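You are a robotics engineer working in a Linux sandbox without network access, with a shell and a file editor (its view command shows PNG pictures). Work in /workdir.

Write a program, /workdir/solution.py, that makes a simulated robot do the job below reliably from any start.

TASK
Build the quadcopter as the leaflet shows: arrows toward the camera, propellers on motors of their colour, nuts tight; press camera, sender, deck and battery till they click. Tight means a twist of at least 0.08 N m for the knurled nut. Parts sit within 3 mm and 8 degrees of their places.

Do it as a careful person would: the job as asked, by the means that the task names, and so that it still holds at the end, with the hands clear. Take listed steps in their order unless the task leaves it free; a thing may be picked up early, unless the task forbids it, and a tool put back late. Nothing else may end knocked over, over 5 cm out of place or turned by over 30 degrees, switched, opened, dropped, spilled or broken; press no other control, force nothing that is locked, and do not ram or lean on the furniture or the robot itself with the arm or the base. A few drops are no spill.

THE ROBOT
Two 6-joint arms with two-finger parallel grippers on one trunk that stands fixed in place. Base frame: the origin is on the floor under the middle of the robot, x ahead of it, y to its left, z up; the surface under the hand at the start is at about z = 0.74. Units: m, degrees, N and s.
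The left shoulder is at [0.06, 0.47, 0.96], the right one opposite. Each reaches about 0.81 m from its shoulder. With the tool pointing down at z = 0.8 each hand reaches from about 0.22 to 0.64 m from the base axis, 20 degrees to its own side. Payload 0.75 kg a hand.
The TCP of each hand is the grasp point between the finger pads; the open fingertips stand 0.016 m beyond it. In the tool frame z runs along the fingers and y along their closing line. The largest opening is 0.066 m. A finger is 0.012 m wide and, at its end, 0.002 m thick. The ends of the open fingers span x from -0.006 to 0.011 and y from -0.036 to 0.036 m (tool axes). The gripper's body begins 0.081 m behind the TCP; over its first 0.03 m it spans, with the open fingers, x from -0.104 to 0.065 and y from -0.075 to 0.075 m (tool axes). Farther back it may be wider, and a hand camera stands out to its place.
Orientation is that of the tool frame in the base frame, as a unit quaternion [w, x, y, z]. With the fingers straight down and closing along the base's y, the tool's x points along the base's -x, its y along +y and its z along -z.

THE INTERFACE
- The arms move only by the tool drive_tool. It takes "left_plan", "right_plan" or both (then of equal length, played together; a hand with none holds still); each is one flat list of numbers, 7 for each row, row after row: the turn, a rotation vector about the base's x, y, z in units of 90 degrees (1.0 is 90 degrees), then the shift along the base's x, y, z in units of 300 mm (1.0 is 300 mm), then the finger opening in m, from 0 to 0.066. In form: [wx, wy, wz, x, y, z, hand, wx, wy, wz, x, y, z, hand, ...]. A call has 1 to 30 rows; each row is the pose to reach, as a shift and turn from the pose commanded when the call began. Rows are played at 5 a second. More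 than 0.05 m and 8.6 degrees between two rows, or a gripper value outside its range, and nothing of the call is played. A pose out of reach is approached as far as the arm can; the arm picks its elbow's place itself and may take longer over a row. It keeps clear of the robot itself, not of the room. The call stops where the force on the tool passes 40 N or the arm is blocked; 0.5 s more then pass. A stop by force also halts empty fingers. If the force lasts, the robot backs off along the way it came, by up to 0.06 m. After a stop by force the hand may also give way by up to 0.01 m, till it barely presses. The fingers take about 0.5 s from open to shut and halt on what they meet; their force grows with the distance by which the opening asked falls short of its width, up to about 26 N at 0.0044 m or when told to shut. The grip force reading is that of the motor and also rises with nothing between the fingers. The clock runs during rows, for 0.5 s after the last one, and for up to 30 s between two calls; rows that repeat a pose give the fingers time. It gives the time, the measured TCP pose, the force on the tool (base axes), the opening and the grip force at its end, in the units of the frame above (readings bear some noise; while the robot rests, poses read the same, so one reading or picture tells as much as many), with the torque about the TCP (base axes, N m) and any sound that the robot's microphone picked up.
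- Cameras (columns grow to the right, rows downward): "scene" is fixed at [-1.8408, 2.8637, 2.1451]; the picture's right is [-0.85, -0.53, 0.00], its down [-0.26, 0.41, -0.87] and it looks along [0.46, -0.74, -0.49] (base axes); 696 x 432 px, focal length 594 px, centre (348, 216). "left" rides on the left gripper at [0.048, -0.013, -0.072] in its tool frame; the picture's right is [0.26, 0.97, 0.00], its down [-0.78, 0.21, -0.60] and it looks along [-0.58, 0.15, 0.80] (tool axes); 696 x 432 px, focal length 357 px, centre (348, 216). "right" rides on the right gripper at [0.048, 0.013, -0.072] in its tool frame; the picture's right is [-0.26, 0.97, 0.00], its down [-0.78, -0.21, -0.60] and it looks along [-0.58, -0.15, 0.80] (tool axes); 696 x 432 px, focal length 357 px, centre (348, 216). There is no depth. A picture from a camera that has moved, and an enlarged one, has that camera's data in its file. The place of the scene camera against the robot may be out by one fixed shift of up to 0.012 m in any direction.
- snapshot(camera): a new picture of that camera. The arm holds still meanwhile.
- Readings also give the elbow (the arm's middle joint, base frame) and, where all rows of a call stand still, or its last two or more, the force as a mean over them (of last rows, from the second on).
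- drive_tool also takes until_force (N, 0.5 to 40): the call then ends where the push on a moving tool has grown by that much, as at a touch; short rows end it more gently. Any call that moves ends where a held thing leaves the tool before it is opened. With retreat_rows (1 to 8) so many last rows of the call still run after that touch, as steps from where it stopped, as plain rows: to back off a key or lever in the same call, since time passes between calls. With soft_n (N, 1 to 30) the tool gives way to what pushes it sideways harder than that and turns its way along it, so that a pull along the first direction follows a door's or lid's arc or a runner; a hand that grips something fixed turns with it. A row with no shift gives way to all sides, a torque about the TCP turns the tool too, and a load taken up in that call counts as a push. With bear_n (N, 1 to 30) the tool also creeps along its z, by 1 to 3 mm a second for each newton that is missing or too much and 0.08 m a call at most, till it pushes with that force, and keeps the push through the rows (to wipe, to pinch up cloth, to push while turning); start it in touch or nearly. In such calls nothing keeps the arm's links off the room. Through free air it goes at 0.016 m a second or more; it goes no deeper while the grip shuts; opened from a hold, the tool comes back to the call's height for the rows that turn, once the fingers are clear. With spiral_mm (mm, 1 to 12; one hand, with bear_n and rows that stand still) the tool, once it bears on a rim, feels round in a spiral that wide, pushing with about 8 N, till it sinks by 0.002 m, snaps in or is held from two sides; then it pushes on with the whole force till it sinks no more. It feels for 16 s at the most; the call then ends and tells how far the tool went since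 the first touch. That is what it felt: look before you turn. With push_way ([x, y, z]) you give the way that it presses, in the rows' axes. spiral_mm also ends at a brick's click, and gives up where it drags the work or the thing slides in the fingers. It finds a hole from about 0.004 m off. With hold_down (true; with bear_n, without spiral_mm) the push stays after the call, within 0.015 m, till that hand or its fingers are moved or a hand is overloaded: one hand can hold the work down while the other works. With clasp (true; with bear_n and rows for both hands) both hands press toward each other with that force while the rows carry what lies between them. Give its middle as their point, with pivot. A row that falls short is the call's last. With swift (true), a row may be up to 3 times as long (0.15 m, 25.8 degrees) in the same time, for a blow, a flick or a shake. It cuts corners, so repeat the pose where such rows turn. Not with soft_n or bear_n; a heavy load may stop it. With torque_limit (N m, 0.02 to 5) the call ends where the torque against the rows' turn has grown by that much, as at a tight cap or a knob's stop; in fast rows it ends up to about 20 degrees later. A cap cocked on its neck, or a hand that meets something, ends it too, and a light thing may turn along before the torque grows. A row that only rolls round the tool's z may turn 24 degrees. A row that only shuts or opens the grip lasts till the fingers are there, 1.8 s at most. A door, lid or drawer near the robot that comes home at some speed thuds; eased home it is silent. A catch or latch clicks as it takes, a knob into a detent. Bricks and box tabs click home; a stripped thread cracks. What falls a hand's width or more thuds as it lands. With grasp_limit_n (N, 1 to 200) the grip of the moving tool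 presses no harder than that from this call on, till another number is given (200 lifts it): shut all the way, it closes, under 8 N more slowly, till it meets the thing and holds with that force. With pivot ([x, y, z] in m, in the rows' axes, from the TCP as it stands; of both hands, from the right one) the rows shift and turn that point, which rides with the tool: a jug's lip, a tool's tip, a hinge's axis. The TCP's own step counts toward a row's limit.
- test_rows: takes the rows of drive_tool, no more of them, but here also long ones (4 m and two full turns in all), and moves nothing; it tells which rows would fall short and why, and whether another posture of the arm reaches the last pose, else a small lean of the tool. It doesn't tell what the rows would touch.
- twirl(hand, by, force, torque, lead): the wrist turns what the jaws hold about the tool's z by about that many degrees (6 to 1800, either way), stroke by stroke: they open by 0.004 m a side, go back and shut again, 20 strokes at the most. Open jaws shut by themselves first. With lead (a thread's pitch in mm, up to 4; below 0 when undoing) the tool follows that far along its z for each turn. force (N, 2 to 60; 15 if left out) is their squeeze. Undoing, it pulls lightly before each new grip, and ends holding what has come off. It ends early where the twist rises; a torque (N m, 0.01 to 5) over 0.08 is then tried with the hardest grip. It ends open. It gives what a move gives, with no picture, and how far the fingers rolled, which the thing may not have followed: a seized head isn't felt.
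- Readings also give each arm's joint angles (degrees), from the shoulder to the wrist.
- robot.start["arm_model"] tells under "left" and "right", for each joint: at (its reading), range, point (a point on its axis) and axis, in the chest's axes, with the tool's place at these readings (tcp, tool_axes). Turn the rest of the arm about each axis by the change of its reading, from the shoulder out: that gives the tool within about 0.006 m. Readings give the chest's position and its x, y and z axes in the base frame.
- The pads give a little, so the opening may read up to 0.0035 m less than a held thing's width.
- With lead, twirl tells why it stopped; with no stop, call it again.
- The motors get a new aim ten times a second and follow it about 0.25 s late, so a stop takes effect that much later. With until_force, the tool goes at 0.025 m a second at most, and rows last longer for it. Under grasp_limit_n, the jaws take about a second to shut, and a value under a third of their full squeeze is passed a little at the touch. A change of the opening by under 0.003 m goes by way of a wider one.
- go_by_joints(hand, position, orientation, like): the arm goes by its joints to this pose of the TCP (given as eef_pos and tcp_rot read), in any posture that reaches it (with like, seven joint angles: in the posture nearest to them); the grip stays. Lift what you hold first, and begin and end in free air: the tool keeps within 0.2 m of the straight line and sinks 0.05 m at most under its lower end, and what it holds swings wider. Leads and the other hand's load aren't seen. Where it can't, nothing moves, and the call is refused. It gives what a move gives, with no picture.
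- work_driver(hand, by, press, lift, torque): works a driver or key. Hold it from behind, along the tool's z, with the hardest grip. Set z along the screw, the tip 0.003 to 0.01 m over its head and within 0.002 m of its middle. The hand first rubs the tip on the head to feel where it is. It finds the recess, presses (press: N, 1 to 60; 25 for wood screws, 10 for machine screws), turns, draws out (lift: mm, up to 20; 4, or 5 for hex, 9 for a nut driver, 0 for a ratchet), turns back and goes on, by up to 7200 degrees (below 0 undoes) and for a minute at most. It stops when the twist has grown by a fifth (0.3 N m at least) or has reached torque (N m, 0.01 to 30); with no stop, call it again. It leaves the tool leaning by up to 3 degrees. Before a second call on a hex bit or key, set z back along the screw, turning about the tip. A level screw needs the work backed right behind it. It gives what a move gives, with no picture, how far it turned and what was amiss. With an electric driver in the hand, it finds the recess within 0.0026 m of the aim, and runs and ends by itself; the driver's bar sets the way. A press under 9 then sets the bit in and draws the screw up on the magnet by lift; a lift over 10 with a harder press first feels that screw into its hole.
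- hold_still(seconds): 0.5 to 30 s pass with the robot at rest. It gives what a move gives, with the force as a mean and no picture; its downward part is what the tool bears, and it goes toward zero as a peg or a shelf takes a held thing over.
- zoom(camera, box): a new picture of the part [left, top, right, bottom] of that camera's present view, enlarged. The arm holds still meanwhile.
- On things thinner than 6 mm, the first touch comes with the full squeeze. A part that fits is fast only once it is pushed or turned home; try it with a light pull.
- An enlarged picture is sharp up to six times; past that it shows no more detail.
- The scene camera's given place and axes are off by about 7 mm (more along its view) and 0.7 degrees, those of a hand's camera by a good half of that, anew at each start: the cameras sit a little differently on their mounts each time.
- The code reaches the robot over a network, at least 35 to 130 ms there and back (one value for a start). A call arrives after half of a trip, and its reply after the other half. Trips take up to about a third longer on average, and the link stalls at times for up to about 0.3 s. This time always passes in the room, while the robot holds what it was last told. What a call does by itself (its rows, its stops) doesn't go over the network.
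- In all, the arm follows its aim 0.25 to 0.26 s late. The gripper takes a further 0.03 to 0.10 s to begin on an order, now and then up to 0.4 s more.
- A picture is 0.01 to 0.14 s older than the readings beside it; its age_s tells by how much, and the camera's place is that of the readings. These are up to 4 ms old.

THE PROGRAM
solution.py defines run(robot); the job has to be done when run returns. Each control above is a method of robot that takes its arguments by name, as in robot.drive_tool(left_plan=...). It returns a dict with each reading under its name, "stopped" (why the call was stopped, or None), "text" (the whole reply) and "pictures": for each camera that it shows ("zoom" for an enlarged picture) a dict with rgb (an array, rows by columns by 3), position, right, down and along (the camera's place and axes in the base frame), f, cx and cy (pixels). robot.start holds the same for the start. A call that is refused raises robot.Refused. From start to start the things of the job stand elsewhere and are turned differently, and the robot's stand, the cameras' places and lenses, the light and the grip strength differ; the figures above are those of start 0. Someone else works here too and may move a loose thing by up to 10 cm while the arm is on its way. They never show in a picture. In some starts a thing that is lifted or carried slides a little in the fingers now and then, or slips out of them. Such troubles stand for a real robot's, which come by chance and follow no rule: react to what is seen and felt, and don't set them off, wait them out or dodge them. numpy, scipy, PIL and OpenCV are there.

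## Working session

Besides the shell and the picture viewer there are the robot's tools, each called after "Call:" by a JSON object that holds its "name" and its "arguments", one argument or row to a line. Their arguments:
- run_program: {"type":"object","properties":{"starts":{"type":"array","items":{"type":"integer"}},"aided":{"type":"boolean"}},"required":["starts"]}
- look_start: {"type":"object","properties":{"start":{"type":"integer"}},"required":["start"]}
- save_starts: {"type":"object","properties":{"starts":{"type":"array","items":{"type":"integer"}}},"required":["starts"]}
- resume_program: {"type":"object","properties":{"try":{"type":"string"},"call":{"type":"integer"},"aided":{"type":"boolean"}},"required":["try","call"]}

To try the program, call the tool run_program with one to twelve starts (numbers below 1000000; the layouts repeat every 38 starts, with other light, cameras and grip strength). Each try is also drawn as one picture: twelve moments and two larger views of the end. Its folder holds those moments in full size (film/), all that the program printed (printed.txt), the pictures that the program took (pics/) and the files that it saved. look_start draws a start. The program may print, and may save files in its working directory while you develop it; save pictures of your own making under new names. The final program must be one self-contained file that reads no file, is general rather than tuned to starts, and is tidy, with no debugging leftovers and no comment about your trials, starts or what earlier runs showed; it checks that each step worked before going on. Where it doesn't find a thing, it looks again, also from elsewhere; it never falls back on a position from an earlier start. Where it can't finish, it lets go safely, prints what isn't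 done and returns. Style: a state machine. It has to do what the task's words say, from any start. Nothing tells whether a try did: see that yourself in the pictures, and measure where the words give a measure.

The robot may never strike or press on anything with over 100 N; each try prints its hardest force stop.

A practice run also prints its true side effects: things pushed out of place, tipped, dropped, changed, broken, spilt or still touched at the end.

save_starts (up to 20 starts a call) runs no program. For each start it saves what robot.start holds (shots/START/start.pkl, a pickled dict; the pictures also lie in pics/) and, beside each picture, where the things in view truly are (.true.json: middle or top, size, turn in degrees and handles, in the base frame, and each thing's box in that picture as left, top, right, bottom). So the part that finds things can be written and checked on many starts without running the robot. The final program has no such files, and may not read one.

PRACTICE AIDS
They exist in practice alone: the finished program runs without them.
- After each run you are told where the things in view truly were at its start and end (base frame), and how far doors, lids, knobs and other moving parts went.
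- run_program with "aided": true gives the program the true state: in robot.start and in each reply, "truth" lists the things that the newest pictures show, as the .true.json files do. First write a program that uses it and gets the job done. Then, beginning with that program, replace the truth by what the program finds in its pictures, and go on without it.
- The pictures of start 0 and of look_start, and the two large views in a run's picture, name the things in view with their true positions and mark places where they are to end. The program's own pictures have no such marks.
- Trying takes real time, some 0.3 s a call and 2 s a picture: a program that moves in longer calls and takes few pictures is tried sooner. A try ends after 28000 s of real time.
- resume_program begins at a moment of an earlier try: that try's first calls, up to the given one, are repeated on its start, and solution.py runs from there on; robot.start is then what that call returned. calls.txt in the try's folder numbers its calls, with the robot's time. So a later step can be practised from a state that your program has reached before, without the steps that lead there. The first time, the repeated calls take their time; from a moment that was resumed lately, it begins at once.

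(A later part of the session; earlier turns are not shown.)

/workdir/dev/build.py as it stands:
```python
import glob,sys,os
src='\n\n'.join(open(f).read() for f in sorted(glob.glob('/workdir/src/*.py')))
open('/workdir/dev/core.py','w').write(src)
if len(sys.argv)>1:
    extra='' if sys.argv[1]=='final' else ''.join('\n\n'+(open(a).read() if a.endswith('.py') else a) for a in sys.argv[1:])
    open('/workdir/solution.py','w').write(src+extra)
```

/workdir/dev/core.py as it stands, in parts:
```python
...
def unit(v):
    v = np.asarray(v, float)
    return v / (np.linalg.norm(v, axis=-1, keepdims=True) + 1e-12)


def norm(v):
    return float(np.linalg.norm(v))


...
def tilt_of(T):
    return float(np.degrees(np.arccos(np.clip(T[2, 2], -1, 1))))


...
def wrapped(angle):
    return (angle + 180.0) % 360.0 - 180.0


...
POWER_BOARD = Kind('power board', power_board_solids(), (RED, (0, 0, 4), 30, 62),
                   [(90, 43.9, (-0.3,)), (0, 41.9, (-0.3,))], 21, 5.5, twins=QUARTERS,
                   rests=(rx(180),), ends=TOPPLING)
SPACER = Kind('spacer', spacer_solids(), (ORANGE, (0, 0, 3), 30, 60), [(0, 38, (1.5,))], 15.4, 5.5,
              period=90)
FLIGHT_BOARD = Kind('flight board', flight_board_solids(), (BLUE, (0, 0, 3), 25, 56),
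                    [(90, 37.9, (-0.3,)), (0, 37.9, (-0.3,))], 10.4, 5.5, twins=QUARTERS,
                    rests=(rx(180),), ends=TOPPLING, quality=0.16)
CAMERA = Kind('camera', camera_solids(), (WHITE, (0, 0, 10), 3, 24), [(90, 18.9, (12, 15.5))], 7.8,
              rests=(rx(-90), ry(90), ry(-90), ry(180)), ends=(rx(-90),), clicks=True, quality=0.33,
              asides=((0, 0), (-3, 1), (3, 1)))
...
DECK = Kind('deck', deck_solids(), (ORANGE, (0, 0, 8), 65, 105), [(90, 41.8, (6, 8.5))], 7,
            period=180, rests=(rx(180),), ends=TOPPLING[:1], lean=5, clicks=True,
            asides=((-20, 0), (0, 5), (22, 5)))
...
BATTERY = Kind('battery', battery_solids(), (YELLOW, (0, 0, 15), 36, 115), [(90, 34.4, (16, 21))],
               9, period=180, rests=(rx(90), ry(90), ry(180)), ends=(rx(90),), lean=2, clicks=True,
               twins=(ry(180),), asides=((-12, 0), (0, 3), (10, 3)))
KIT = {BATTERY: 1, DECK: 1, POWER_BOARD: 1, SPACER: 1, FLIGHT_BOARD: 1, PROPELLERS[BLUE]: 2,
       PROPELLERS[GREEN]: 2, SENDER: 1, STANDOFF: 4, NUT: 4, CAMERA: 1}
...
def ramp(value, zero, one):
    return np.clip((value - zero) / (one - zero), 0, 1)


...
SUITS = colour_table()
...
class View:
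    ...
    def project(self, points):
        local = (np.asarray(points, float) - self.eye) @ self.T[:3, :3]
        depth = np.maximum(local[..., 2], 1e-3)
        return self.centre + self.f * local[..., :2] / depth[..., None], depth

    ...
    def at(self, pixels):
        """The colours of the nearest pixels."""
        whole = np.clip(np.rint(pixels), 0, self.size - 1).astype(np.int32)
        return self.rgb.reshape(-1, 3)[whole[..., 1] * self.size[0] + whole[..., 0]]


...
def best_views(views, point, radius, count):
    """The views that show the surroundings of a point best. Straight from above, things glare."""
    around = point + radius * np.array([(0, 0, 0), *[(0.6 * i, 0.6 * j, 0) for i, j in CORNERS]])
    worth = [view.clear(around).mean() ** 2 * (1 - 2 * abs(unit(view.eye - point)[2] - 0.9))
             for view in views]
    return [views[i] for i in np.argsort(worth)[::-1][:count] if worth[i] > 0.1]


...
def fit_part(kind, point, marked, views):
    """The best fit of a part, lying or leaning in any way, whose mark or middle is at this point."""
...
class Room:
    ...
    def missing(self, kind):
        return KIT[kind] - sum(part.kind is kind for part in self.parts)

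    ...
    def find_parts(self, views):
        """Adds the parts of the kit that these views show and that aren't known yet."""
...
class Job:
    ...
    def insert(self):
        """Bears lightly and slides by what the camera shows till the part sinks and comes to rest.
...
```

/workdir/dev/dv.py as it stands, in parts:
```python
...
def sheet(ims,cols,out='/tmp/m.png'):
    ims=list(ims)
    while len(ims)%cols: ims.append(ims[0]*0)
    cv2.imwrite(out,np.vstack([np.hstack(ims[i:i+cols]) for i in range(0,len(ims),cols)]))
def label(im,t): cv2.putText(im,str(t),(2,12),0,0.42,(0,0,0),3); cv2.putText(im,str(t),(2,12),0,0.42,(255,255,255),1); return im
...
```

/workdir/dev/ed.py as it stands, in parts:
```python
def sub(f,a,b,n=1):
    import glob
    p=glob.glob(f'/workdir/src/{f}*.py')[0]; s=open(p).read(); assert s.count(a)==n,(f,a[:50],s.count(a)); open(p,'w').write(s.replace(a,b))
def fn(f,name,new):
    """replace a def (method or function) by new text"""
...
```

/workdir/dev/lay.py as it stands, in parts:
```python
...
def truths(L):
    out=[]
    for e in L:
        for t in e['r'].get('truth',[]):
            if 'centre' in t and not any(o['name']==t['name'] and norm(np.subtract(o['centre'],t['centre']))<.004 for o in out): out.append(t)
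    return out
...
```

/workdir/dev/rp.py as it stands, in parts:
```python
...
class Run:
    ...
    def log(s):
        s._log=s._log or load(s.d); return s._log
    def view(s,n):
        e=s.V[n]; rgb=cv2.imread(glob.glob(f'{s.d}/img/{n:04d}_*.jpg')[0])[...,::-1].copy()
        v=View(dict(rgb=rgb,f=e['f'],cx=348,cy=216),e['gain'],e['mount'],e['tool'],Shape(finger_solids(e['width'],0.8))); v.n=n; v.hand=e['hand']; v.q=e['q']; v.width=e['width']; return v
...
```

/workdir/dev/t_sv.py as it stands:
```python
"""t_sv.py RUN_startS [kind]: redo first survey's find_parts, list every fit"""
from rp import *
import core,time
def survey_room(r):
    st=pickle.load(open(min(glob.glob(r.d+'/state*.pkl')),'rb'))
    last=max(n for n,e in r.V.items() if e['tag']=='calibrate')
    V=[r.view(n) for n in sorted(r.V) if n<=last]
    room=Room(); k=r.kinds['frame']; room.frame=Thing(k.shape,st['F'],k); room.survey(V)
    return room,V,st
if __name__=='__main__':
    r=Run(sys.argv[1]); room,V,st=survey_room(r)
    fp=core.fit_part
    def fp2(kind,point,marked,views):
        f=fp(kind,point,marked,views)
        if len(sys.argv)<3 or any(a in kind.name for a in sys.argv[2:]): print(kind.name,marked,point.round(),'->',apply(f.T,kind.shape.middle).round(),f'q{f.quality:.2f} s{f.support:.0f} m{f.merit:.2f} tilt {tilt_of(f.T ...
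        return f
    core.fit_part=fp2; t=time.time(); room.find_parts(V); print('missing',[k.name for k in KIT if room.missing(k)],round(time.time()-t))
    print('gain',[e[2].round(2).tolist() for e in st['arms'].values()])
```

```bash
cd /workdir/dev; cat t_det.py; cat > t_sv2.py <<'E'
"""t_sv2.py RUN_startS...: redo the first survey, compare with the truth"""
from t_sv import *
from lay import truths
NAMES={'power board':'red power board','spacer':'orange stack spacer','flight board':'blue flight board','camera':'white flight camera','sender':'silver video sender','standoff':'purple standoff','deck':'top deck','battery':'yellow flight battery','nut':'knurled nut','blue propeller':'blue propeller','green propeller':'green propeller'}
def early_truth(r):
    return truths(r.log[:60])
if __name__=='__main__':
  for a in sys.argv[1:]:
    r=Run(a); room,V,st=survey_room(r); tr=early_truth(r); Q={}
    fp=core.fit_part; cnt=[0]
    def fp2(kind,point,marked,views):
        f=fp(kind,point,marked,views); cnt[0]+=1; Q[tuple(f.T[:2,3].round(3))]=f.quality; return f
    core.fit_part=fp2; t=time.time(); room.find_parts(V); core.fit_part=fp
    out=[]
    for th in room.parts:
        c=[t for t in tr if t['name']==NAMES[th.kind.name] and norm(np.array(t['centre'])*1e3-th.middle)<18]
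        out.append(f"{th.kind.name[:4]}{Q.get(tuple(th.T[:2,3].round(3)),0)*100:.0f}"+('' if c else '!WRONG')+(f'(t{tilt_of(th.T):.0f})' if tilt_of(th.T)>10 else ''))
    print(a,f'{time.time()-t:.0f}s fits {cnt[0]}','MISSING',[(k.name,room.missing(k)) for k in KIT if room.missing(k)],' '.join(out),flush=True)
E
python build.py; (python t_sv2.py 033_start202 039_start1011 039_start1066 039_start1031 039_start1096 039_start1048 039_start1063 > /tmp/a.txt 2>&1 &  python t_sv2.py 039_start1017 039_start1080 039_start1018 039_start1070 039_start1034 039_start1079 > /tmp/b.txt 2>&1; wait); cat /tmp/a.txt /tmp/b.txt | head -40
```

```text
from lay import *
NAMES={'power board':'red power board','spacer':'orange stack spacer','flight board':'blue flight board','camera':'white flight camera','sender':'silver video sender','standoff':'purple standoff','deck':'top deck','battery':'yellow flight battery','nut':'knurled nut','blue propeller':'blue propeller','green propeller':'green propeller'}
if __name__=='__main__':
  for n in map(int,sys.argv[1:]):
    d=layout(n); V=d['V']; room=Room(); room.frame=Thing(FRAMES[0].shape,d["F"],FRAMES[0]); room.survey(V); room.find_parts(V)
    bad=[th.kind.name for th in room.parts if not [t for t in d['truth'] if t['name']==NAMES[th.kind.name] and norm(np.array(t['centre'])*1e3-th.middle)<18]]
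    if bad or len(room.parts)!=19: print(n,len(room.parts),bad)
    pickle.dump(dict(ground=room.ground,bare=room.bare,F=d['F'],trays=[t.T for t in room.trays],parts=[(t.kind.name,t.T) for t in room.parts]),open(f'../cache/room{n}.pkl','wb'))
033_start202 98s fits 133 MISSING [('spacer', 1), ('blue propeller', 1)] batt34 deck25!WRONG(t162) powe30 flig21 blue68 gree66 gree66 send55 stan67 stan72 stan66 stan59 nut82 nut82 nut82 nut75 came48!WRONG(t52)
039_start1011 33s fits 51 MISSING [] batt45 deck38 powe35 spac48 flig29 blue81 blue71 gree75 gree74 send59 stan64 stan67 stan76 stan54 nut74 nut76 nut62 nut62!WRONG(t64) came72
039_start1066 62s fits 76 MISSING [] batt49 deck29 powe39 spac31 flig17 blue74 blue71 gree71 gree66 send62 stan63 stan53 stan41 stan36 nut83 nut76 nut73 nut71 came56
039_start1031 44s fits 57 MISSING [] batt40 deck47 powe41 spac28 flig26 blue64 blue64 gree70 gree66 send60 stan68 stan61 stan47 stan52 nut89 nut87 nut83 nut70 came67
039_start1096 49s fits 58 MISSING [] batt58 deck55 powe34 spac52 flig26 blue57 blue59 gree51 gree50 send49 stan66 stan65 stan66 stan66 nut72 nut69 nut69 nut69 came66
039_start1048 81s fits 95 MISSING [] batt32 deck35 powe40 spac26 flig29 blue71 blue73 gree75 gree72 send62 stan73 stan71 stan80 stan74 nut89 nut85 nut84 nut73 came67
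039_start1063 89s fits 114 MISSING [('spacer', 1), ('flight board', 1)] batt27(t178) deck29 powe33 blue68 blue66 gree68 gree66 send53 stan73 stan71 stan76 stan64 nut76 nut72 nut73 nut69 came58
039_start1017 76s fits 96 MISSING [('battery', 1)] deck41 powe33 spac35 flig20 blue73 blue71 gree75 gree73 send61 stan79 stan64 stan62 stan61 nut84 nut85 nut71 nut81 came71
039_start1080 60s fits 95 MISSING [('spacer', 1)] batt33 deck43 powe34 flig25 blue58 blue60 gree59 gree57 send68 stan85 stan70 stan66 stan79 nut86 nut76 nut75 nut75 came87
039_start1018 13s fits 21 MISSING [] batt64 deck57 powe47 spac75 flig32 blue70 blue56 gree54 gree54 send61 stan77 stan75 stan66 stan69 nut69 nut67 nut60 nut61 came63
039_start1070 13s fits 20 MISSING [] batt62 deck52 powe42 spac80 flig38 blue72 blue71 gree67 gree64 send66 stan75 stan71 stan70 stan73 nut82 nut79 nut74 nut65 came64
039_start1034 65s fits 77 MISSING [] batt39 deck41 powe29 spac45 flig29 blue59 blue44 gree61 gree43 send47 stan58 stan50 stan46 stan44 nut69 nut69 nut66 nut59 came55
039_start1079 31s fits 39 MISSING [] batt45 deck43 powe36 spac58 flig22 blue73 blue68 gree72 gree67 send57 stan71 stan67 stan70 stan57 nut81 nut81 nut67 nut65 came63
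```

```bash
cd /workdir/dev; cat > t_crop.py <<'E'
"""t_crop.py size nviews RUN:kind ... crops of the best survey views of a true part"""
from t_sv2 import *
size,nv=int(sys.argv[1]),int(sys.argv[2]); ims=[]
for a in sys.argv[3:]:
    run,kind=a.split(':'); r=Run(run); last=max(n for n,e in r.V.items() if e['tag']=='calibrate')
    V=[r.view(n) for n in sorted(r.V) if n<=last]; k=[k for k in KIT if kind in k.name][0]
    p=np.array([t for t in early_truth(r) if t['name']==NAMES[k.name]][0]['centre'])*1e3
    vs=best_views(V,p,k.shape.radius,nv)
    for v in vs:
        c,d=v.project(p); z=2.6*k.shape.radius*v.f/d
        im=cv2.warpAffine(v.rgb[...,::-1],np.array([[size/z,0,size/2-c[0]*size/z],[0,size/z,size/2-c[1]*size/z]]),(size,size),flags=cv2.INTER_CUBIC)
        ims.append(label(im,f"{run[-4:]} {v.n} {unit(v.eye-p)[2]:.2f}"))
    ims+=[np.zeros_like(ims[0])]*(nv-len(vs))
sheet(ims,nv)
E
python t_crop.py 170 8 033_start202:spacer 033_start202:deck 039_start1063:spacer 039_start1063:flight 039_start1017:battery 039_start1080:spacer; sed -n 1,200p ../src/c_shapes.py | grep -n "Kind(" 
```

```text
(no output)
```

View /tmp/m.png

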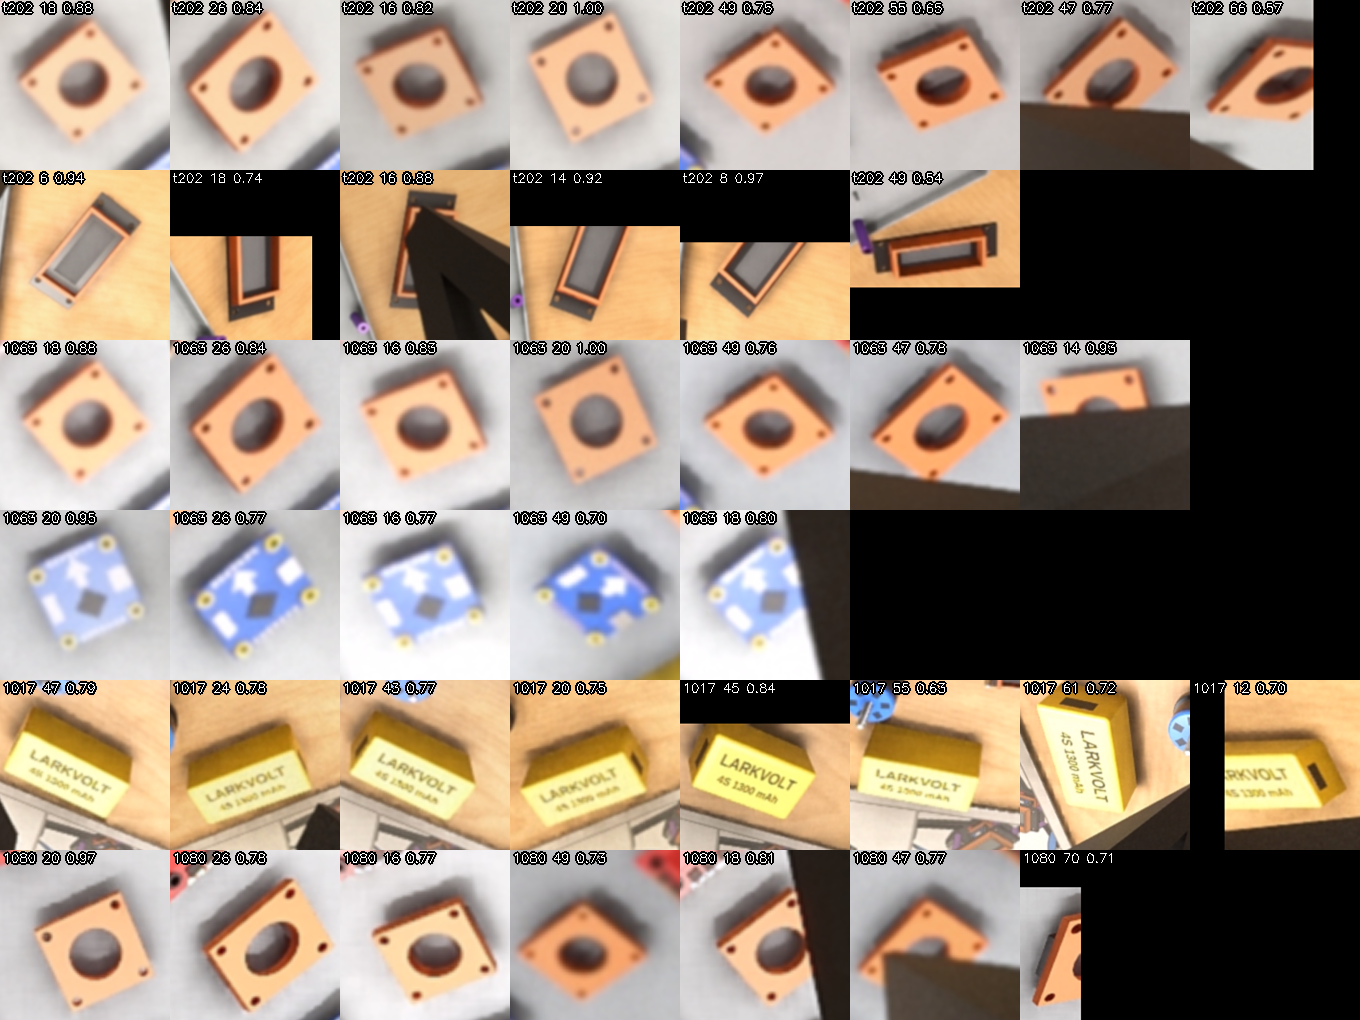

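```bash
cd /workdir; cat src/c_shapes.py
```

```text
# ---------------------------------------------------------------------------- the gripper

OPEN = 66.0
TIP = np.array([3.5, 0.0, 16.0])


def finger_solids(width, grow=0.0, length=48.0, traced=False):
    """The tapered ends of the two fingers and their roots, in the tool frame."""
    def section(back, grow, bulge=0.0):
        return [[x, width / 2 + y, TIP[2] - back + (grow if back == 0 else 0)]
                for x, bevel in ((-1.5 - 0.355 * back - grow, 0), (8.5 + 0.204 * back + bulge + grow, bulge / 9))
                for y in (0.098 * back + bevel - grow, min(1.55 + 0.435 * back, 25.5) + grow)]

    end = np.array(section(0, grow) + section(length, grow))
    root = np.array(section(47, 0) + section(56, 0, 6) + section(62, 0, 8) + section(68, 0, 8) + section(80, 0))
    return [Hull(corners * [1, side, 1], DARK, traced and corners is end)
            for corners in (end, root) for side in (-1, 1)]


def rectangle(x0, x1, y0, y1, z, spacing, filled=False):
    xs, ys = (np.linspace(a, b, 2 + int(abs(b - a) / spacing)) for a, b in ((x0, x1), (y0, y1)))
    return [(x, y, z) for x in xs for y in ys if filled or x in xs[[0, -1]] or y in ys[[0, -1]]]


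@functools.lru_cache(None)
def gripper_points(shut, opened):
    """Points round the fingertips and the fingers as they move between two openings, and round the body."""
    def fingers(backs, spacing):
        return np.array([point for back in backs for side in (-1, 1) for point in rectangle(
            -1.5 - 0.355 * back, 8.5 + 0.204 * back + 10 * (back > 47),
            side * (shut / 2 + 0.098 * back), side * (opened / 2 + min(1.55 + 0.435 * back, 25.5)),
            TIP[2] - back, spacing)])

    rail = [(-32, 20, 77, -72), (-34, 23, 77, -85), (-36, 26, 77, -98)]
    camera = [(30, 60, 24, -70), (40, 68, 24, -82)]
    block = [(-104, -60, 26, -95), (-109, -60, 26, -110), (-114, -60, 26, -125), (-90, -60, 26, -140),
             (-50, 45, 45, -160), (-55, 55, 55, -220)]
    body = [point for part in (rail, camera, block) for level, (x0, x1, y, z) in enumerate(part)
            for point in rectangle(x0, x1, -y, y, z, 14, level == 0)]
    return fingers((0, 4, 9, 15), 3.5), fingers((22, 30, 40, 52, 66, 80), 9), np.array(body)


# ---------------------------------------------------------------------------- the kit

CORNERS = ((-1, -1), (1, -1), (1, 1), (-1, 1))
PLATE, MOTOR_TOP, SHAFT_TOP = 11.0, 30.0, 46.0
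STACK_PINS = [(15.25 * i, 15.25 * j) for i, j in CORNERS]
DECK_PINS = [(17.0 * i, 46.0 * j) for i, j in CORNERS]
MOTORS = [(82.0 * i, 82.0 * j) for i, j in CORNERS]
FEET = np.array([(x, y, 0) for x, y in MOTORS])
MOTOR_COLOURS = (BLUE, GREEN, BLUE, GREEN)


def fence(y, half_x, half_y, wall, low, high, material):
    return [solid for i in (-1, 1) for solid in (
        box(i * (half_x + wall / 2), y, wall / 2, half_y, low, high, material),
        box(0, y + i * (half_y + wall / 2), half_x + wall, wall / 2, low, high, material))]


def carbon(outline, low, high, T=np.eye(4)):
    """A carbon plate: its sides mirror the table, so only its top face is traced."""
    return [prism(outline, high - 0.1, high, DARK, T=T),
            prism(outline, low, high - 0.1, METAL, False, T)]


def frame_solids(colours):
    half = [(15, -77), (23.9, -52), (23.9, 52), (16, 76)]
    solids = carbon(half + [(-x, y) for x, y in half], 6, PLATE)
    for (x, y), colour in zip(MOTORS, colours):
        solids += carbon([(20, 6.9), (20, -6.9), (105, -6.9), (105, 6.9)], 6, 10.8,
                         pose(R=rz(np.degrees(np.arctan2(y, x)))))
        solids += [rod(x, y, 7, 0, 6, METAL, False),
                   rod(x, y, 15.3, 10.7, 10.8, DARK), rod(x, y, 15.3, 6, 10.7, METAL, False),
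                   rod(x, y, 13.9, 10.8, 26.4, METAL, False), rod(x, y, 13.9, 26.4, 28.9, colour),
                   rod(x, y, 13, 28.4, MOTOR_TOP, colour), rod(x, y, 2.4, MOTOR_TOP, SHAFT_TOP, METAL)]
        solids += [box(9, 0, 2.47, 2.08, 29.6, MOTOR_TOP + 0.02, DARK,
                       T=pose([x, y, 0], rz(60 * k))) for k in range(6)]
    solids += [rod(x, y, 1.45, PLATE, 30.7, METAL) for x, y in STACK_PINS]
    solids += [rod(x, y, 1.95, PLATE, 44, METAL) for x, y in DECK_PINS]
    solids += fence(-64, 9.95, 8.45, 2.4, PLATE, 14.8, ORANGE)
    solids += [box(11.55 * i, -64, 0.8, 7.9, 14.6, 18.8, ORANGE) for i in (-1, 1)]
    solids += fence(64, 12.45, 7.45, 2.1, PLATE, 15.9, GREY)
    return solids + arrow(-40.75, -33.9, -28.7, 5.5, 1.95, PLATE)


def grommets(material):
    return [solid for x, y in STACK_PINS
            for solid in (rod(x, y, 3.1, 0, 5.65, material), hole(x, y, 1.7, 0), hole(x, y, 1.7, 5.65))]


def power_board_solids():
    solids = [box(0, 0, 21.95, 20.95, 1.9, 3.55, RED), box(0, 0, 11.55, 13.85, 3.55, 4.9, RED),
              box(0, 0, 12, 12, 0.1, 1.9, DARK)]
    for i in (-1, 1):
        solids.append(box(5 * i, 18.1, 3.05, 2.65, 3.3, 3.65, METAL))
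        solids += [box(17.5 * i, 7 * k, 2.3, 2.7, 0.9, 4.6, DARK) for k in (-1, 0, 1)]
    return solids + grommets(DARK) + arrow(-9.3, -0.87, 5.6, 6.7, 2.4, 4.9)


def flight_board_solids():
    return [box(0, 0, 18.95, 18.95, 1.95, 3.55, BLUE), box(15, 0, 2.3, 6.1, 3.55, 5.2, WHITE),
            box(0, 0, 5.05, 5.05, 3.55, 4.6, DARK, T=pose([0, 5, 0], rz(45))),
            box(-14.4, 0, 3, 4.2, 3.55, 5.8, METAL), box(0, 0, 11, 11, 0.1, 1.95, DARK),
            *grommets(YELLOW), *arrow(-15.5, -8.4, -3, 5.7, 2.05, 3.55)]


def spacer_solids():
    return [box(0, 0, 19, 19, 0, 5, ORANGE), hole(0, 0, 10.9, 5),
            *[hole(x, y, 1.92, 5) for x, y in STACK_PINS]]


def camera_solids():
    lens = pose([0, 0, 12.2], rx(90))
    return [box(0, 0, 9.45, 7.9, 0, 19.9, WHITE), rod(0, 0, 5.4, 7.9, 12.5, DARK, T=lens),
            rod(0, 0, 6.95, 12.5, 18.1, DARK, T=lens)]


def sender_solids():
    return [box(0, 0, 12, 6.9, 0, 14.3, METAL), rod(0, 0, 3, 14.3, 20, METAL, False),
            rod(0, 0, 1.5, 20, 35.1, DARK), rod(0, 0, 5.55, 35.1, 42.2, RED),
            rod(0, 0, 4.3, 41.7, 44.1, RED)]


def deck_solids(z=0):
    outline = [(22 * i, 54 * j) for i, j in CORNERS]
    return [*carbon(outline, z + 0.02, z + 3), prism(outline, z, z + 0.02, DARK),
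            *fence(0, 17.9, 36.45, 3, z + 3, z + 12, ORANGE),
            *[hole(x, y, 2.7, z + level) for x, y in DECK_PINS for level in (0, 3)]]


def battery_solids():
    return [box(0, 0, 17.2, 35.7, 0.5, 29.6, YELLOW),
            *[box(0, y, 7.8, 0.5, 16.3, 24.6, DARK) for y in (-35.6, 35.6)]]


def propeller_solids(colour):
    pitch = 1 if colour == BLUE else -1
    stations = ((6, 3.2, 1.7), (12, 3.7, 2.5), (20, 5.65, 3.0), (30, 6.95, 2.8), (42, 6.9, 2.2),
                (54, 5.3, 1.35), (60, 3.75, 0.85), (63.3, 1.0, 0.1))
    cuts = [[[x, way * pitch * y, 4 + way * z + skin] for way in (-1, 1) for skin in (-0.2, 0.2)]
            for x, y, z in stations]
    return [rod(0, 0, 6.85, 0, 7.9, colour), hole(0, 0, 2.47, 7.9),
            *[Hull(np.array(a + b) * [way, way, 1], colour)
              for way in (-1, 1) for a, b in zip(cuts, cuts[1:])]]


def standoff_solids():
    return [rod(0, 0, 4.77, 0, 28, ANODISED), hole(0, 0, 2.17, 28), hole(0, 0, 2.17, 0)]


def nut_solids():
    return [rod(0, 0, 8.32, 2, 11.99, METAL), rod(0, 0, 7.5, 0.01, 2, METAL), rod(0, 0, 7, 0, 12, STEEL, False),
            hole(0, 0, 2.43, 12), hole(0, 0, 2.43, 0)]


TRAY = np.array([130.0, 150.0])
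RIM = Shape(fence(0, *TRAY - 3.2, 3.2, 0, 14, GREY) + [box(0, 0, *TRAY - 3, 0, 4, GREY, False)])
TRAY_OUTLINE = Shape([box(0, 0, *TRAY - 1.5, 2.4, 13.8, GREY)])
ELECTRONICS_RESTS = Shape([*[box(x, 54, 3, 30, 4, 11, GREY) for x in (-87, -63)],
                           *[box(70, y, 10, 10, 4, 11, GREY) for y in (-95, -25, 45)],
                           *[rod(x, y, 2, 4, 14, GREY) for x in (-90, -46) for y in (-100, -50)]])


Grasp = namedtuple('Grasp', 'T width cost')


def grasp_pose(yaw, pitch, height, aside=0.0):
    """The tool's pose on a part, leaning about the line along which it closes."""
    R = rz(yaw) @ ry(180 - pitch)
    lean = R[:, 2] * [1, 1, 0]
    return pose((height + 3 * norm(lean)) * UP + 1.2 * lean + aside * rz(yaw)[:, 0] - R @ TIP, R)


class Kind:
    """What there is to know about one kind of part.

    mark: the colour that gives it away, where that is, and the size range of its patch.
    holds: (yaw of the tool, width, fingertip heights with the best first).
    asides: how far off its middle it may be held, away from the hand's camera, and at what cost.
    entry: how far above its seat it meets the first pin or wall.
    slides: from how far above its seat it slides home by itself or is pressed home.
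    period: the turn after which it looks the same; reversible: so it does upside down.
    twins: the turns after which it only has the same outline.
    rests: the ways it can lie besides upright; lean: how far from level it tends to lie.
    ends: the ways to set it down so that it can be stood up next, or topples upright.
    quality: the least share of its edges that must show for it to count as found.
    end_on: the pitches of the tool at which its camera sees too little of the part's length.
    """

    def __init__(self, name, solids, mark, holds, entry=0, slides=2.0, period=360, reversible=False,
                 twins=(), rests=(), ends=(), lean=0.5, clicks=False, quality=0.2, asides=((0, 0),),
                 end_on=()):
        self.name, self.shape, self.holds = name, Shape(solids), holds
        self.colour, self.mark, self.sizes = mark[0], np.array(mark[1], float), mark[2:]
        self.entry, self.slides, self.period, self.twins = entry, slides, period, twins
        self.rests, self.ends = [np.eye(3), *rests], ends
        self.lean, self.clicks, self.quality = lean, clicks, quality
        self.height = self.shape.corners[:, 2].max()
        flips = [pose(), pose(self.height * UP, rx(180))][:1 + reversible]
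        self.symmetries = np.array([pose(R=rz(yaw)) @ flip for flip in flips
                                    for yaw in range(0, 360, period or 15)])
        steepest = 90 if any(abs(R[2, 2]) < 0.5 for R in rests) else 45
        self.grasps = [Grasp(grasp_pose(yaw + flip, pitch, height, off), width,
                             1.5 * rank + cost + 4 * (pitch in end_on))
                       for yaw, width, heights in holds for rank, height in enumerate(heights)
                       for flip in (0, 180)[:1 + (period == 360)]
                       for pitch in range(-steepest, steepest + 1, 5) for off, cost in asides]

    def rest(self, T):
        """The way of lying that is nearest to a pose."""
        return max(self.rests, key=lambda R: ((T @ self.symmetries)[:, 2, :3] @ R[2]).max())

    def slant(self, T):
        """The angle between a pose and the nearest way of lying."""
        return np.degrees(np.arccos(min(((T @ self.symmetries)[:, 2, :3] @ self.rest(T)[2]).max(), 1)))

    def turns(self, rest, step):
        """The different-looking ways to turn it on the table as it lies."""
        full = (self.period or 1) if abs(rest[2, 2]) > 0.9 else 360
        return [rz(yaw) @ rest for yaw in range(0, full, step)]

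    def tugs(self, T):
        """Crooked or far-off grasps across parallel sides that only serve to drag it, however it lies."""
        holds, middle = [], apply(T, self.shape.middles[0]) - 2 * UP
        across = np.arange(-40.0, 41)
        for yaw in range(0, 180, 10):
            if self in FRAMES:
                holds += [(apply(T, [x, y, 19]), yaw, 27.8, 0) for x, y in MOTORS]
                continue
            for off in self.shape.radius * np.array([-0.4, 0, 0.4]):
                lines = np.array([(off + x, y, 0) for x in (-5, 5) for y in across]) @ rz(yaw).T
                inside = self.shape.distance(apply(inv(T), middle + lines)).reshape(2, -1) < 0.6
                if inside.any(1).all():
                    ends = np.array([across[line][[0, -1]] for line in inside])
                    skew = ends[1] - ends[0]
                    if np.ptp(skew) < 2 and np.abs(skew).max() < 7 and np.ptp(ends) < OPEN - 13:
                        holds.append((middle + rz(yaw) @ [off, ends.mean(), 0], yaw, np.ptp(ends),
                                      np.abs(skew).sum() + 2 * abs(np.sign(off))))
        return [Grasp(inv(T) @ pose(point) @ grasp_pose(yaw + flip, pitch, 0), width, cost)
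                for point, yaw, width, cost in holds for flip in (0, 180) for pitch in range(-55, 56, 5)]

    def turnovers(self, rest):
        """Grasps on its body, as it lies in one way, that serve to turn it on to an end."""
        body, grasps = self.shape.solids[0].corners, []
        for end, way, angle, depth in itertools.product(self.ends, (-1, 1), range(0, 53, 3), (1.5, 3)):
            axis = unit(np.cross(rest[2], end[2]).round(6))
            along = -turn(angle * axis) @ rest[2]
            R = np.c_[way * np.cross(axis, along), way * axis, along]
            if 0 < np.ptp(body @ axis) < OPEN - 13:
                grasps.append(Grasp(pose(body.mean(0) + depth * along - R @ TIP, R),
                                    round(np.ptp(body @ axis), 1), 3 - depth))
        return grasps


FRAMES = [Kind('frame', frame_solids(colours), (ORANGE, (0, -64, 15), 12, 45), [(90, 47.8, (5,))],
               quality=0.33) for colours in (MOTOR_COLOURS, MOTOR_COLOURS[::-1])]
QUARTERS = rz(90), rz(180), rz(270)
TOPPLING = rx(79), rx(-79), ry(79), ry(-79)
POWER_BOARD = Kind('power board', power_board_solids(), (RED, (0, 0, 4), 30, 62),
                   [(90, 43.9, (-0.3,)), (0, 41.9, (-0.3,))], 21, 5.5, twins=QUARTERS,
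                   rests=(rx(180),), ends=TOPPLING)
SPACER = Kind('spacer', spacer_solids(), (ORANGE, (0, 0, 3), 30, 60), [(0, 38, (1.5,))], 15.4, 5.5,
              period=90)
FLIGHT_BOARD = Kind('flight board', flight_board_solids(), (BLUE, (0, 0, 3), 25, 56),
                    [(90, 37.9, (-0.3,)), (0, 37.9, (-0.3,))], 10.4, 5.5, twins=QUARTERS,
                    rests=(rx(180),), ends=TOPPLING, quality=0.16)
CAMERA = Kind('camera', camera_solids(), (WHITE, (0, 0, 10), 3, 24), [(90, 18.9, (12, 15.5))], 7.8,
              rests=(rx(-90), ry(90), ry(-90), ry(180)), ends=(rx(-90),), clicks=True, quality=0.33,
              asides=((0, 0), (-3, 1), (3, 1)))
SENDER = Kind('sender', sender_solids(), (RED, (0, 0, 40), 7, 24),
              [(90, 24, (8, 11)), (0, 13.8, (8, 11))], 4.9, period=180, rests=(rx(90), ry(90)),
              clicks=True, quality=0.33, asides=((0, 0), (-3, 1), (3, 1)))
STANDOFF = Kind('standoff', standoff_solids(), (PURPLE, (0, 0, 14), 7, 60),
                [(0, 9.6, (18, 22))], 35, 8, period=0, reversible=True, rests=(rx(90),),
                end_on=range(-45, -9))
DECK = Kind('deck', deck_solids(), (ORANGE, (0, 0, 8), 65, 105), [(90, 41.8, (6, 8.5))], 7,
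            period=180, rests=(rx(180),), ends=TOPPLING[:1], lean=5, clicks=True,
            asides=((-20, 0), (0, 5), (22, 5)))
PROPELLERS = {colour: Kind(name + ' propeller', propeller_solids(colour),
                           (colour, (0, 0, 4), 105, 145), [(0, 13.7, (3,))], 17, 10, period=180)
              for name, colour in (('blue', BLUE), ('green', GREEN))}
NUT = Kind('nut', nut_solids(), (HOLE, (0, 0, 12), 1.5, 10), [(0, 16.6, (4, 7.5))], 4, period=0,
           rests=(rx(90), rx(180)), ends=(rx(90),), quality=0.42)
BATTERY = Kind('battery', battery_solids(), (YELLOW, (0, 0, 15), 36, 115), [(90, 34.4, (16, 21))],
               9, period=180, rests=(rx(90), ry(90), ry(180)), ends=(rx(90),), lean=2, clicks=True,
               twins=(ry(180),), asides=((-12, 0), (0, 3), (10, 3)))
KIT = {BATTERY: 1, DECK: 1, POWER_BOARD: 1, SPACER: 1, FLIGHT_BOARD: 1, PROPELLERS[BLUE]: 2,
       PROPELLERS[GREEN]: 2, SENDER: 1, STANDOFF: 4, NUT: 4, CAMERA: 1}
BLADE_HOLDS = [Grasp(grasp_pose(yaw, pitch, -2, -48), 13, 0) for yaw in (0, 180) for pitch in range(-40, 41, 5)]
NUT_LOOSE, NUT_TIGHT, THREAD = 43.0, 38.0, 0.8


class Step:
    """One part's place on the frame, the part that sits there, and whether it is fast."""

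    def __init__(self, kind, x, y, z):
        self.kind, self.seat, self.part, self.done = kind, pose([x, y, z]), None, False


def motor_colours(frame):
    return MOTOR_COLOURS if frame is FRAMES[0] else MOTOR_COLOURS[::-1]


def leaflet(frame):
    """The steps in the leaflet's order."""
    colours = motor_colours(frame)
    return [Step(POWER_BOARD, 0, 0, PLATE), Step(SPACER, 0, 0, 16.6), Step(FLIGHT_BOARD, 0, 0, 21.6),
            Step(CAMERA, 0, -64, PLATE), Step(SENDER, 0, 64, PLATE),
            *[Step(STANDOFF, x, y, PLATE) for x, y in DECK_PINS], Step(DECK, 0, 0, 39),
            *[Step(PROPELLERS[colour], x, y, MOTOR_TOP) for (x, y), colour in zip(MOTORS, colours)],
            *[Step(NUT, x, y, NUT_LOOSE) for x, y in MOTORS], Step(BATTERY, 0, 0, 42)]
```

```bash
cd /workdir
grep -n "suits(\|SUITS" src/*.py | cut -c1-190; sed -n 1,12p src/b_solids.py; cat dev/ed.py
```

```text
src/d_vision.py:31:SUITS = colour_table()
src/d_vision.py:34:def suits(material, rgb):
src/d_vision.py:37:    return SUITS[material, level[..., 0] << 12 | level[..., 1] << 6 | level[..., 2]]
src/d_vision.py:103:    worth = worth * (0.03 + suits(inner, inner_colour)) * (0.1 + 0.9 * suits(outer, outer_colour))
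src/d_vision.py:104:    worth *= 1 - 0.85 * ((inner >= RED) & (outer == ANY)) * suits(inner, outer_colour)
src/f_find.py:46:        mask &= ring_mean(suits(GREY, rgb), 4, 7) > 0.5
src/f_find.py:49:        mask = (low > np.float32(1.06) * cv2.dilate(low, ring(16, 18))) & (suits(WHITE, rgb) > 0.5)
src/f_find.py:58:        mask = morph(np.uint8(suits(material, view.rgb) > 0.5), cv2.MORPH_OPEN, 2)
src/f_find.py:109:        total += suits(materials[:, telling], view.at(grid[telling])).sum(1)
src/h_room.py:21:        wood[free] += suits(WOOD, here)
src/h_room.py:22:        step[free] += suits(WOOD, farther) * ramp(
src/h_room.py:53:    shares = {colour: np.sqrt(ring_mean(sum(free * suits(colour, rgb) for free, rgb in seen)
# ---------------------------------------------------------------------------- solids

(ANY, HOLE, METAL, STEEL, DARK, GREY, WHITE, RED, ORANGE, YELLOW, GREEN, BLUE, PURPLE,
 ANODISED, WOOD) = range(15)


class Hull:
    """A convex solid. Its edges are sampled as (point, tangent, two face normals)."""

    def __init__(self, corners, material, traced=True):
        self.corners = np.asarray(corners, float)
        self.material, self.traced = material, traced
def sub(f,a,b,n=1):
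    import glob
    p=glob.glob(f'/workdir/src/{f}*.py')[0]; s=open(p).read(); assert s.count(a)==n,(f,a[:50],s.count(a)); open(p,'w').write(s.replace(a,b))
def fn(f,name,new):
    """replace a def (method or function) by new text"""
    import glob,re
    p=glob.glob(f'/workdir/src/{f}*.py')[0]; L=open(p).read().split('\n'); I=[i for i,l in enumerate(L) if re.match(rf'\s*(def|class) {name}\b',l)]; assert len(I)==1,(name,I)
    i=I[0]; ind=len(L[i])-len(L[i].lstrip()); j=i+1
    while j<len(L) and (not L[j].strip() or len(L[j])-len(L[j].lstrip())>ind): j+=1
    while not L[j-1].strip(): j-=1
    open(p,'w').write('\n'.join(L[:i]+(new.strip('\n').split('\n') if new else [])+L[j+(not new)*(1+(ind==0)):]))
```

```bash
cd /workdir/dev; python t_crop.py 170 8 033_start202:camera 033_start202:power 033_start202:flight "033_start202:blue prop" 039_start1066:flight 039_start1063:battery 039_start1034:power; python t_sv.py 033_start202 camera blue | head -50
```

```text
blue propeller True [ 346. -404.  758.] -> [ 345. -405.  757.] q0.68 s696 m2.57 tilt 0
blue propeller False [414. 406. 750.] -> [412. 399. 750.] q0.01 s15 m0.00 tilt 0
blue propeller False [ 474. -406.  754.] -> [ 482. -407.  758.] q0.01 s15 m0.00 tilt 0
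blue propeller False [626.  94. 750.] -> [630.  93. 753.] q0.01 s18 m0.00 tilt 0
blue propeller False [ 410. -406.  754.] -> [ 402. -405.  755.] q0.02 s19 m0.00 tilt 0
blue propeller False [598.  98. 750.] -> [599.  99. 749.] q0.01 s14 m0.00 tilt 0
blue propeller False [426. 422. 750.] -> [427. 423. 749.] q0.01 s10 m0.00 tilt 0
blue propeller False [350.  78. 750.] -> [355.  70. 758.] q0.02 s31 m0.00 tilt 0
blue propeller False [530.  78. 750.] -> [533.  77. 750.] q0.01 s11 m0.00 tilt 0
blue propeller False [410. 158. 754.] -> [406. 161. 754.] q0.01 s10 m0.00 tilt 0
blue propeller False [626. 114. 750.] -> [630. 114. 755.] q0.02 s18 m0.00 tilt 0
blue propeller False [418. 354. 754.] -> [420. 359. 757.] q0.01 s13 m0.00 tilt 0
blue propeller False [ 530. -194.  750.] -> [ 533. -192.  761.] q0.03 s50 m0.00 tilt 0
blue propeller False [ 482. -354.  754.] -> [ 490. -352.  754.] q0.02 s30 m0.00 tilt 0
blue propeller False [ 630. -430.  750.] -> [ 634. -431.  749.] q0.01 s13 m0.00 tilt 0
blue propeller False [ 478. -386.  754.] -> [ 486. -385.  755.] q0.02 s22 m0.00 tilt 0
blue propeller False [ 454. -246.  750.] -> [ 454. -252.  752.] q0.01 s14 m0.00 tilt 0
blue propeller False [590. 118. 754.] -> [597. 120. 758.] q0.01 s16 m0.00 tilt 0
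blue propeller False [630.  50. 750.] -> [637.  50. 756.] q0.01 s14 m0.00 tilt 0
blue propeller False [ 286. -242.  750.] -> [ 292. -239.  749.] q0.01 s16 m0.00 tilt 0
camera True [539.  67. 760.] -> [537.  71. 750.] q0.45 s238 m0.84 tilt 0
camera True [623. 169. 772.] -> [640. 175. 752.] q0.48 s131 m1.20 tilt 52
missing ['spacer', 'blue propeller'] 125
gain [[0.99, 1.0, 1.05], [1.0, 1.0, 1.06]]
```

View /tmp/m.png

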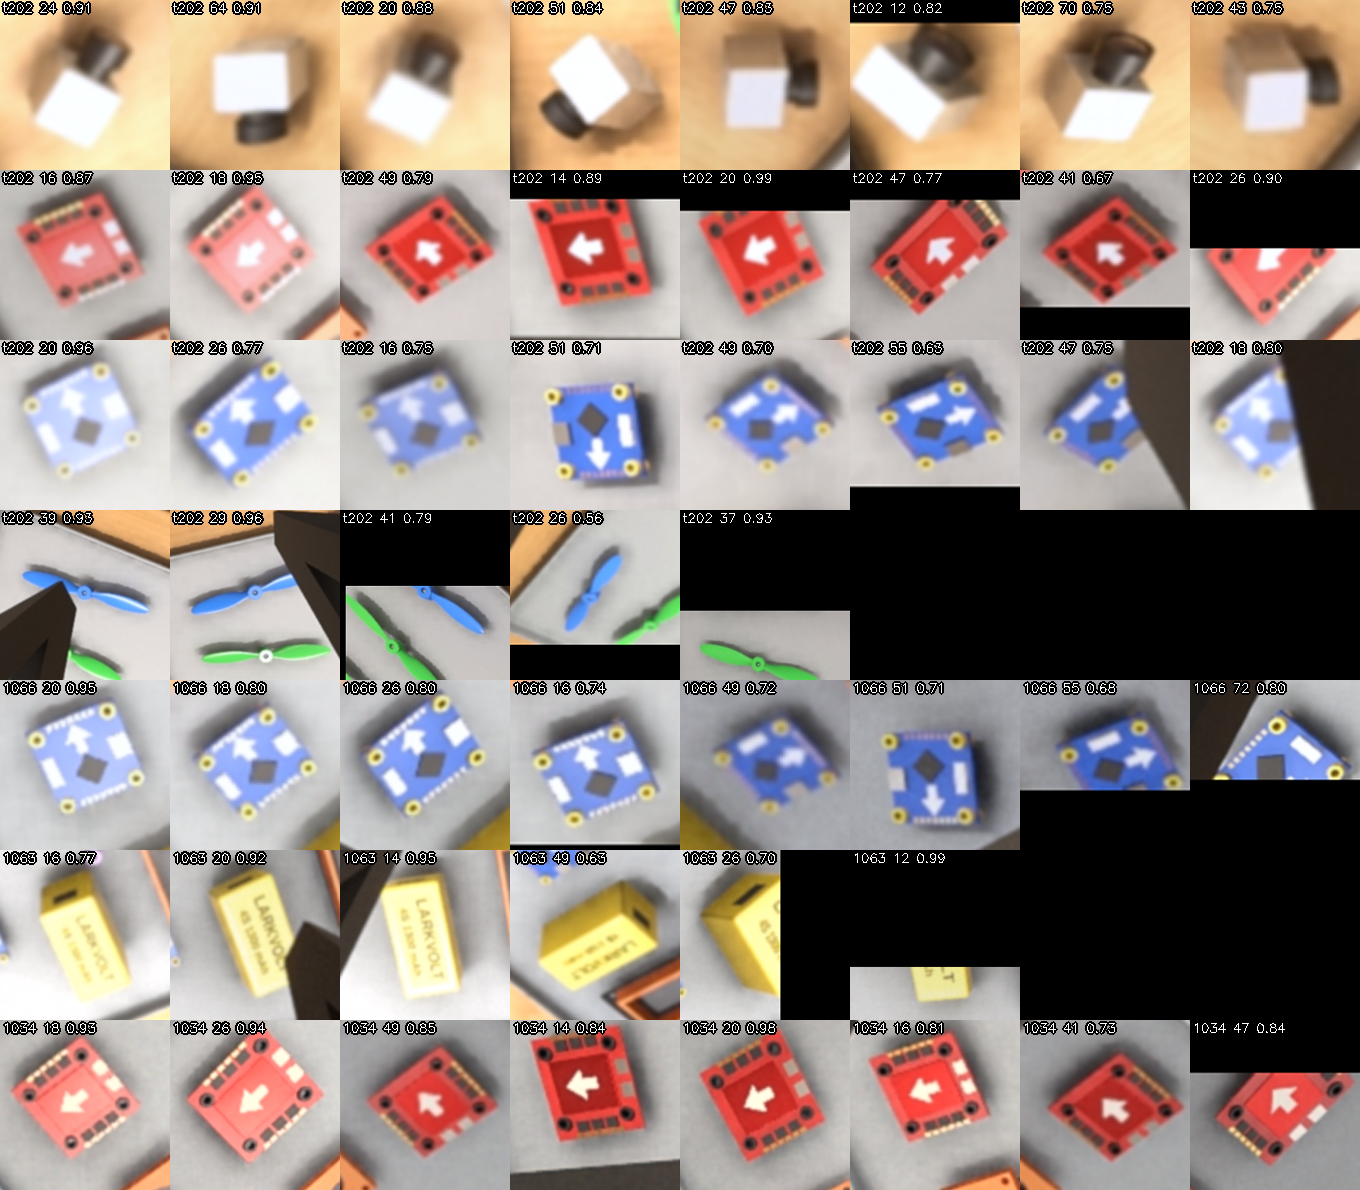

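```bash
cd /workdir/dev; cat > /tmp/e1.py <<'E'
import sys; sys.path.insert(0,'/workdir/dev')
from ed import *
fn('d_','colour_table','''
def colour_table(glare):
    """How well each of 64 ** 3 white-balanced colours suits each material. Glare washes colours out."""
    level = (np.arange(64, dtype=np.float32) * 4 + 2) / 255
    rgb = np.stack(np.meshgrid(level, level, level, indexing='ij'), -1).reshape(1, -1, 3)
    hue, sat, val = cv2.cvtColor(rgb, cv2.COLOR_RGB2HSV)[0].T
    washed = glare * ramp(val, 0.65, 0.88)

    def tint(low, high, soft, pale):
        off = np.abs(wrapped(hue - (low + high) / 2)) - (high - low) / 2
        return (ramp(off, soft, 0) * ramp(sat * (1 + 0.7 * washed), pale - 0.12, pale)
                * ramp(sat * val, 0.03, 0.08))

    plain = np.maximum(ramp(sat, 0.4, 0.25), ramp(val, 0.35, 0.2))
    clipped = ramp(val, 0.88, 0.94) * ramp(sat, 0.5, 0.56)
    orange = np.max([tint(9, 23 + 4 * washed, 5, 0.52), clipped * tint(9, 32, 3, 0.5),
                     0.7 * washed * tint(9, 33, 3, 0.5)], axis=0)
    return np.array([*np.ones((3, len(hue))), np.maximum(plain, tint(15, 45, 10, 0.25)),
                     plain * ramp(val, 0.95, 0.6), plain, plain * ramp(val, 0.2, 0.4),
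                     tint(-14, 6, 6, 0.4), orange, tint(44, 62, 6, 0.45),
                     tint(85, 150, 15, 0.3), tint(205, 238, 10, 0.38), tint(258, 335, 14, 0.3),
                     np.maximum(tint(258, 335, 14, 0.14), tint(330, 364, 6, 0.35) * ramp(val, 0.62, 0.5)),
                     tint(26, 39, 5, 0.33)], np.float32)
''')
sub('d_','SUITS = colour_table()','SUITS = {glare: colour_table(glare) for glare in (False, True)}')
fn('d_','suits','''
def suits(material, rgb, glare=False):
    """How well colours suit a material, from 0 to 1."""
    level = rgb.astype(np.int32) >> 2
    return SUITS[glare][material, level[..., 0] << 12 | level[..., 1] << 6 | level[..., 2]]
''')
sub('d_','''    worth = worth * (0.03 + suits(inner, inner_colour)) * (0.1 + 0.9 * suits(outer, outer_colour))''',
'''    worth = worth * (0.03 + suits(inner, inner_colour, True)) * (0.1 + 0.9 * suits(outer, outer_colour, True))''')
sub('f_','total += suits(materials[:, telling], view.at(grid[telling])).sum(1)','total += suits(materials[:, telling], view.at(grid[telling]), True).sum(1)')
E
python /tmp/e1.py; python build.py; cat > t_true.py <<'E'
"""t_true.py RUN..: fit every part from its true middle; quality and merit"""
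from t_sv2 import *
for a in sys.argv[1:]:
    r=Run(a); last=max(n for n,e in r.V.items() if e['tag']=='calibrate'); V=[r.view(n) for n in sorted(r.V) if n<=last]; tr=early_truth(r); out=[]
    for k in (BATTERY,DECK,POWER_BOARD,SPACER,FLIGHT_BOARD,CAMERA):
        p=np.array([t for t in tr if t['name']==NAMES[k.name]][0]['centre'])*1e3
        f=fit_part(k,p,False,V); out.append(f'{k.name[:4]} {f.quality:.2f}/{f.merit:.2f}'+(f'(t{tilt_of(f.T):.0f})' if tilt_of(f.T)>10 else ''))
    print(a,*out,flush=True)
E
cat > par.sh <<'E'
#!/bin/bash
# par.sh script args... : splits args over two processes
s=$1; shift; a=(); b=(); i=0
for x in "$@"; do if ((i%2)); then b+=("$x"); else a+=("$x"); fi; i=$((i+1)); done
python $s "${a[@]}" > /tmp/pa.txt 2>&1 & python $s "${b[@]}" > /tmp/pb.txt 2>&1; wait; cat /tmp/pa.txt /tmp/pb.txt
E
chmod +x par.sh; B="033_start202 039_start1063 039_start1017 039_start1080 039_start1066 039_start1048 039_start1018 033_start201"; time ./par.sh t_true.py $B | head -30
```

```text
033_start202 batt 0.51/1.18 deck 0.34/0.96 powe 0.37/0.97 spac 0.56/1.37 flig 0.30/0.58 came 0.45/0.85
039_start1017 batt 0.36/0.49 deck 0.55/2.30 powe 0.39/0.73 spac 0.72/2.75 flig 0.30/0.40 came 0.63/1.64
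039_start1066 batt 0.59/2.22 deck 0.44/1.50 powe 0.41/1.07 spac 0.54/1.55 flig 0.27/0.40 came 0.52/1.11
039_start1018 batt 0.63/2.50 deck 0.57/2.63 powe 0.47/1.30 spac 0.75/3.10 flig 0.32/0.57 came 0.63/1.95
039_start1063 batt 0.39/0.63(t179) deck 0.50/1.79 powe 0.40/1.13 spac 0.55/1.18 flig 0.27/0.45 came 0.58/1.57
039_start1080 batt 0.39/0.91 deck 0.54/2.18 powe 0.46/1.19 spac 0.52/1.04 flig 0.36/0.81 came 0.88/3.14
039_start1048 batt 0.33/0.39 deck 0.49/1.57(t11) powe 0.42/1.16 spac 0.60/1.74 flig 0.37/0.84 came 0.70/2.10
033_start201 batt 0.51/1.72 deck 0.58/2.32 powe 0.35/0.86 spac 0.63/2.31 flig 0.36/0.75 came 0.46/0.89
real	0m42.508s
user	1m15.553s
sys	0m0.447s
```

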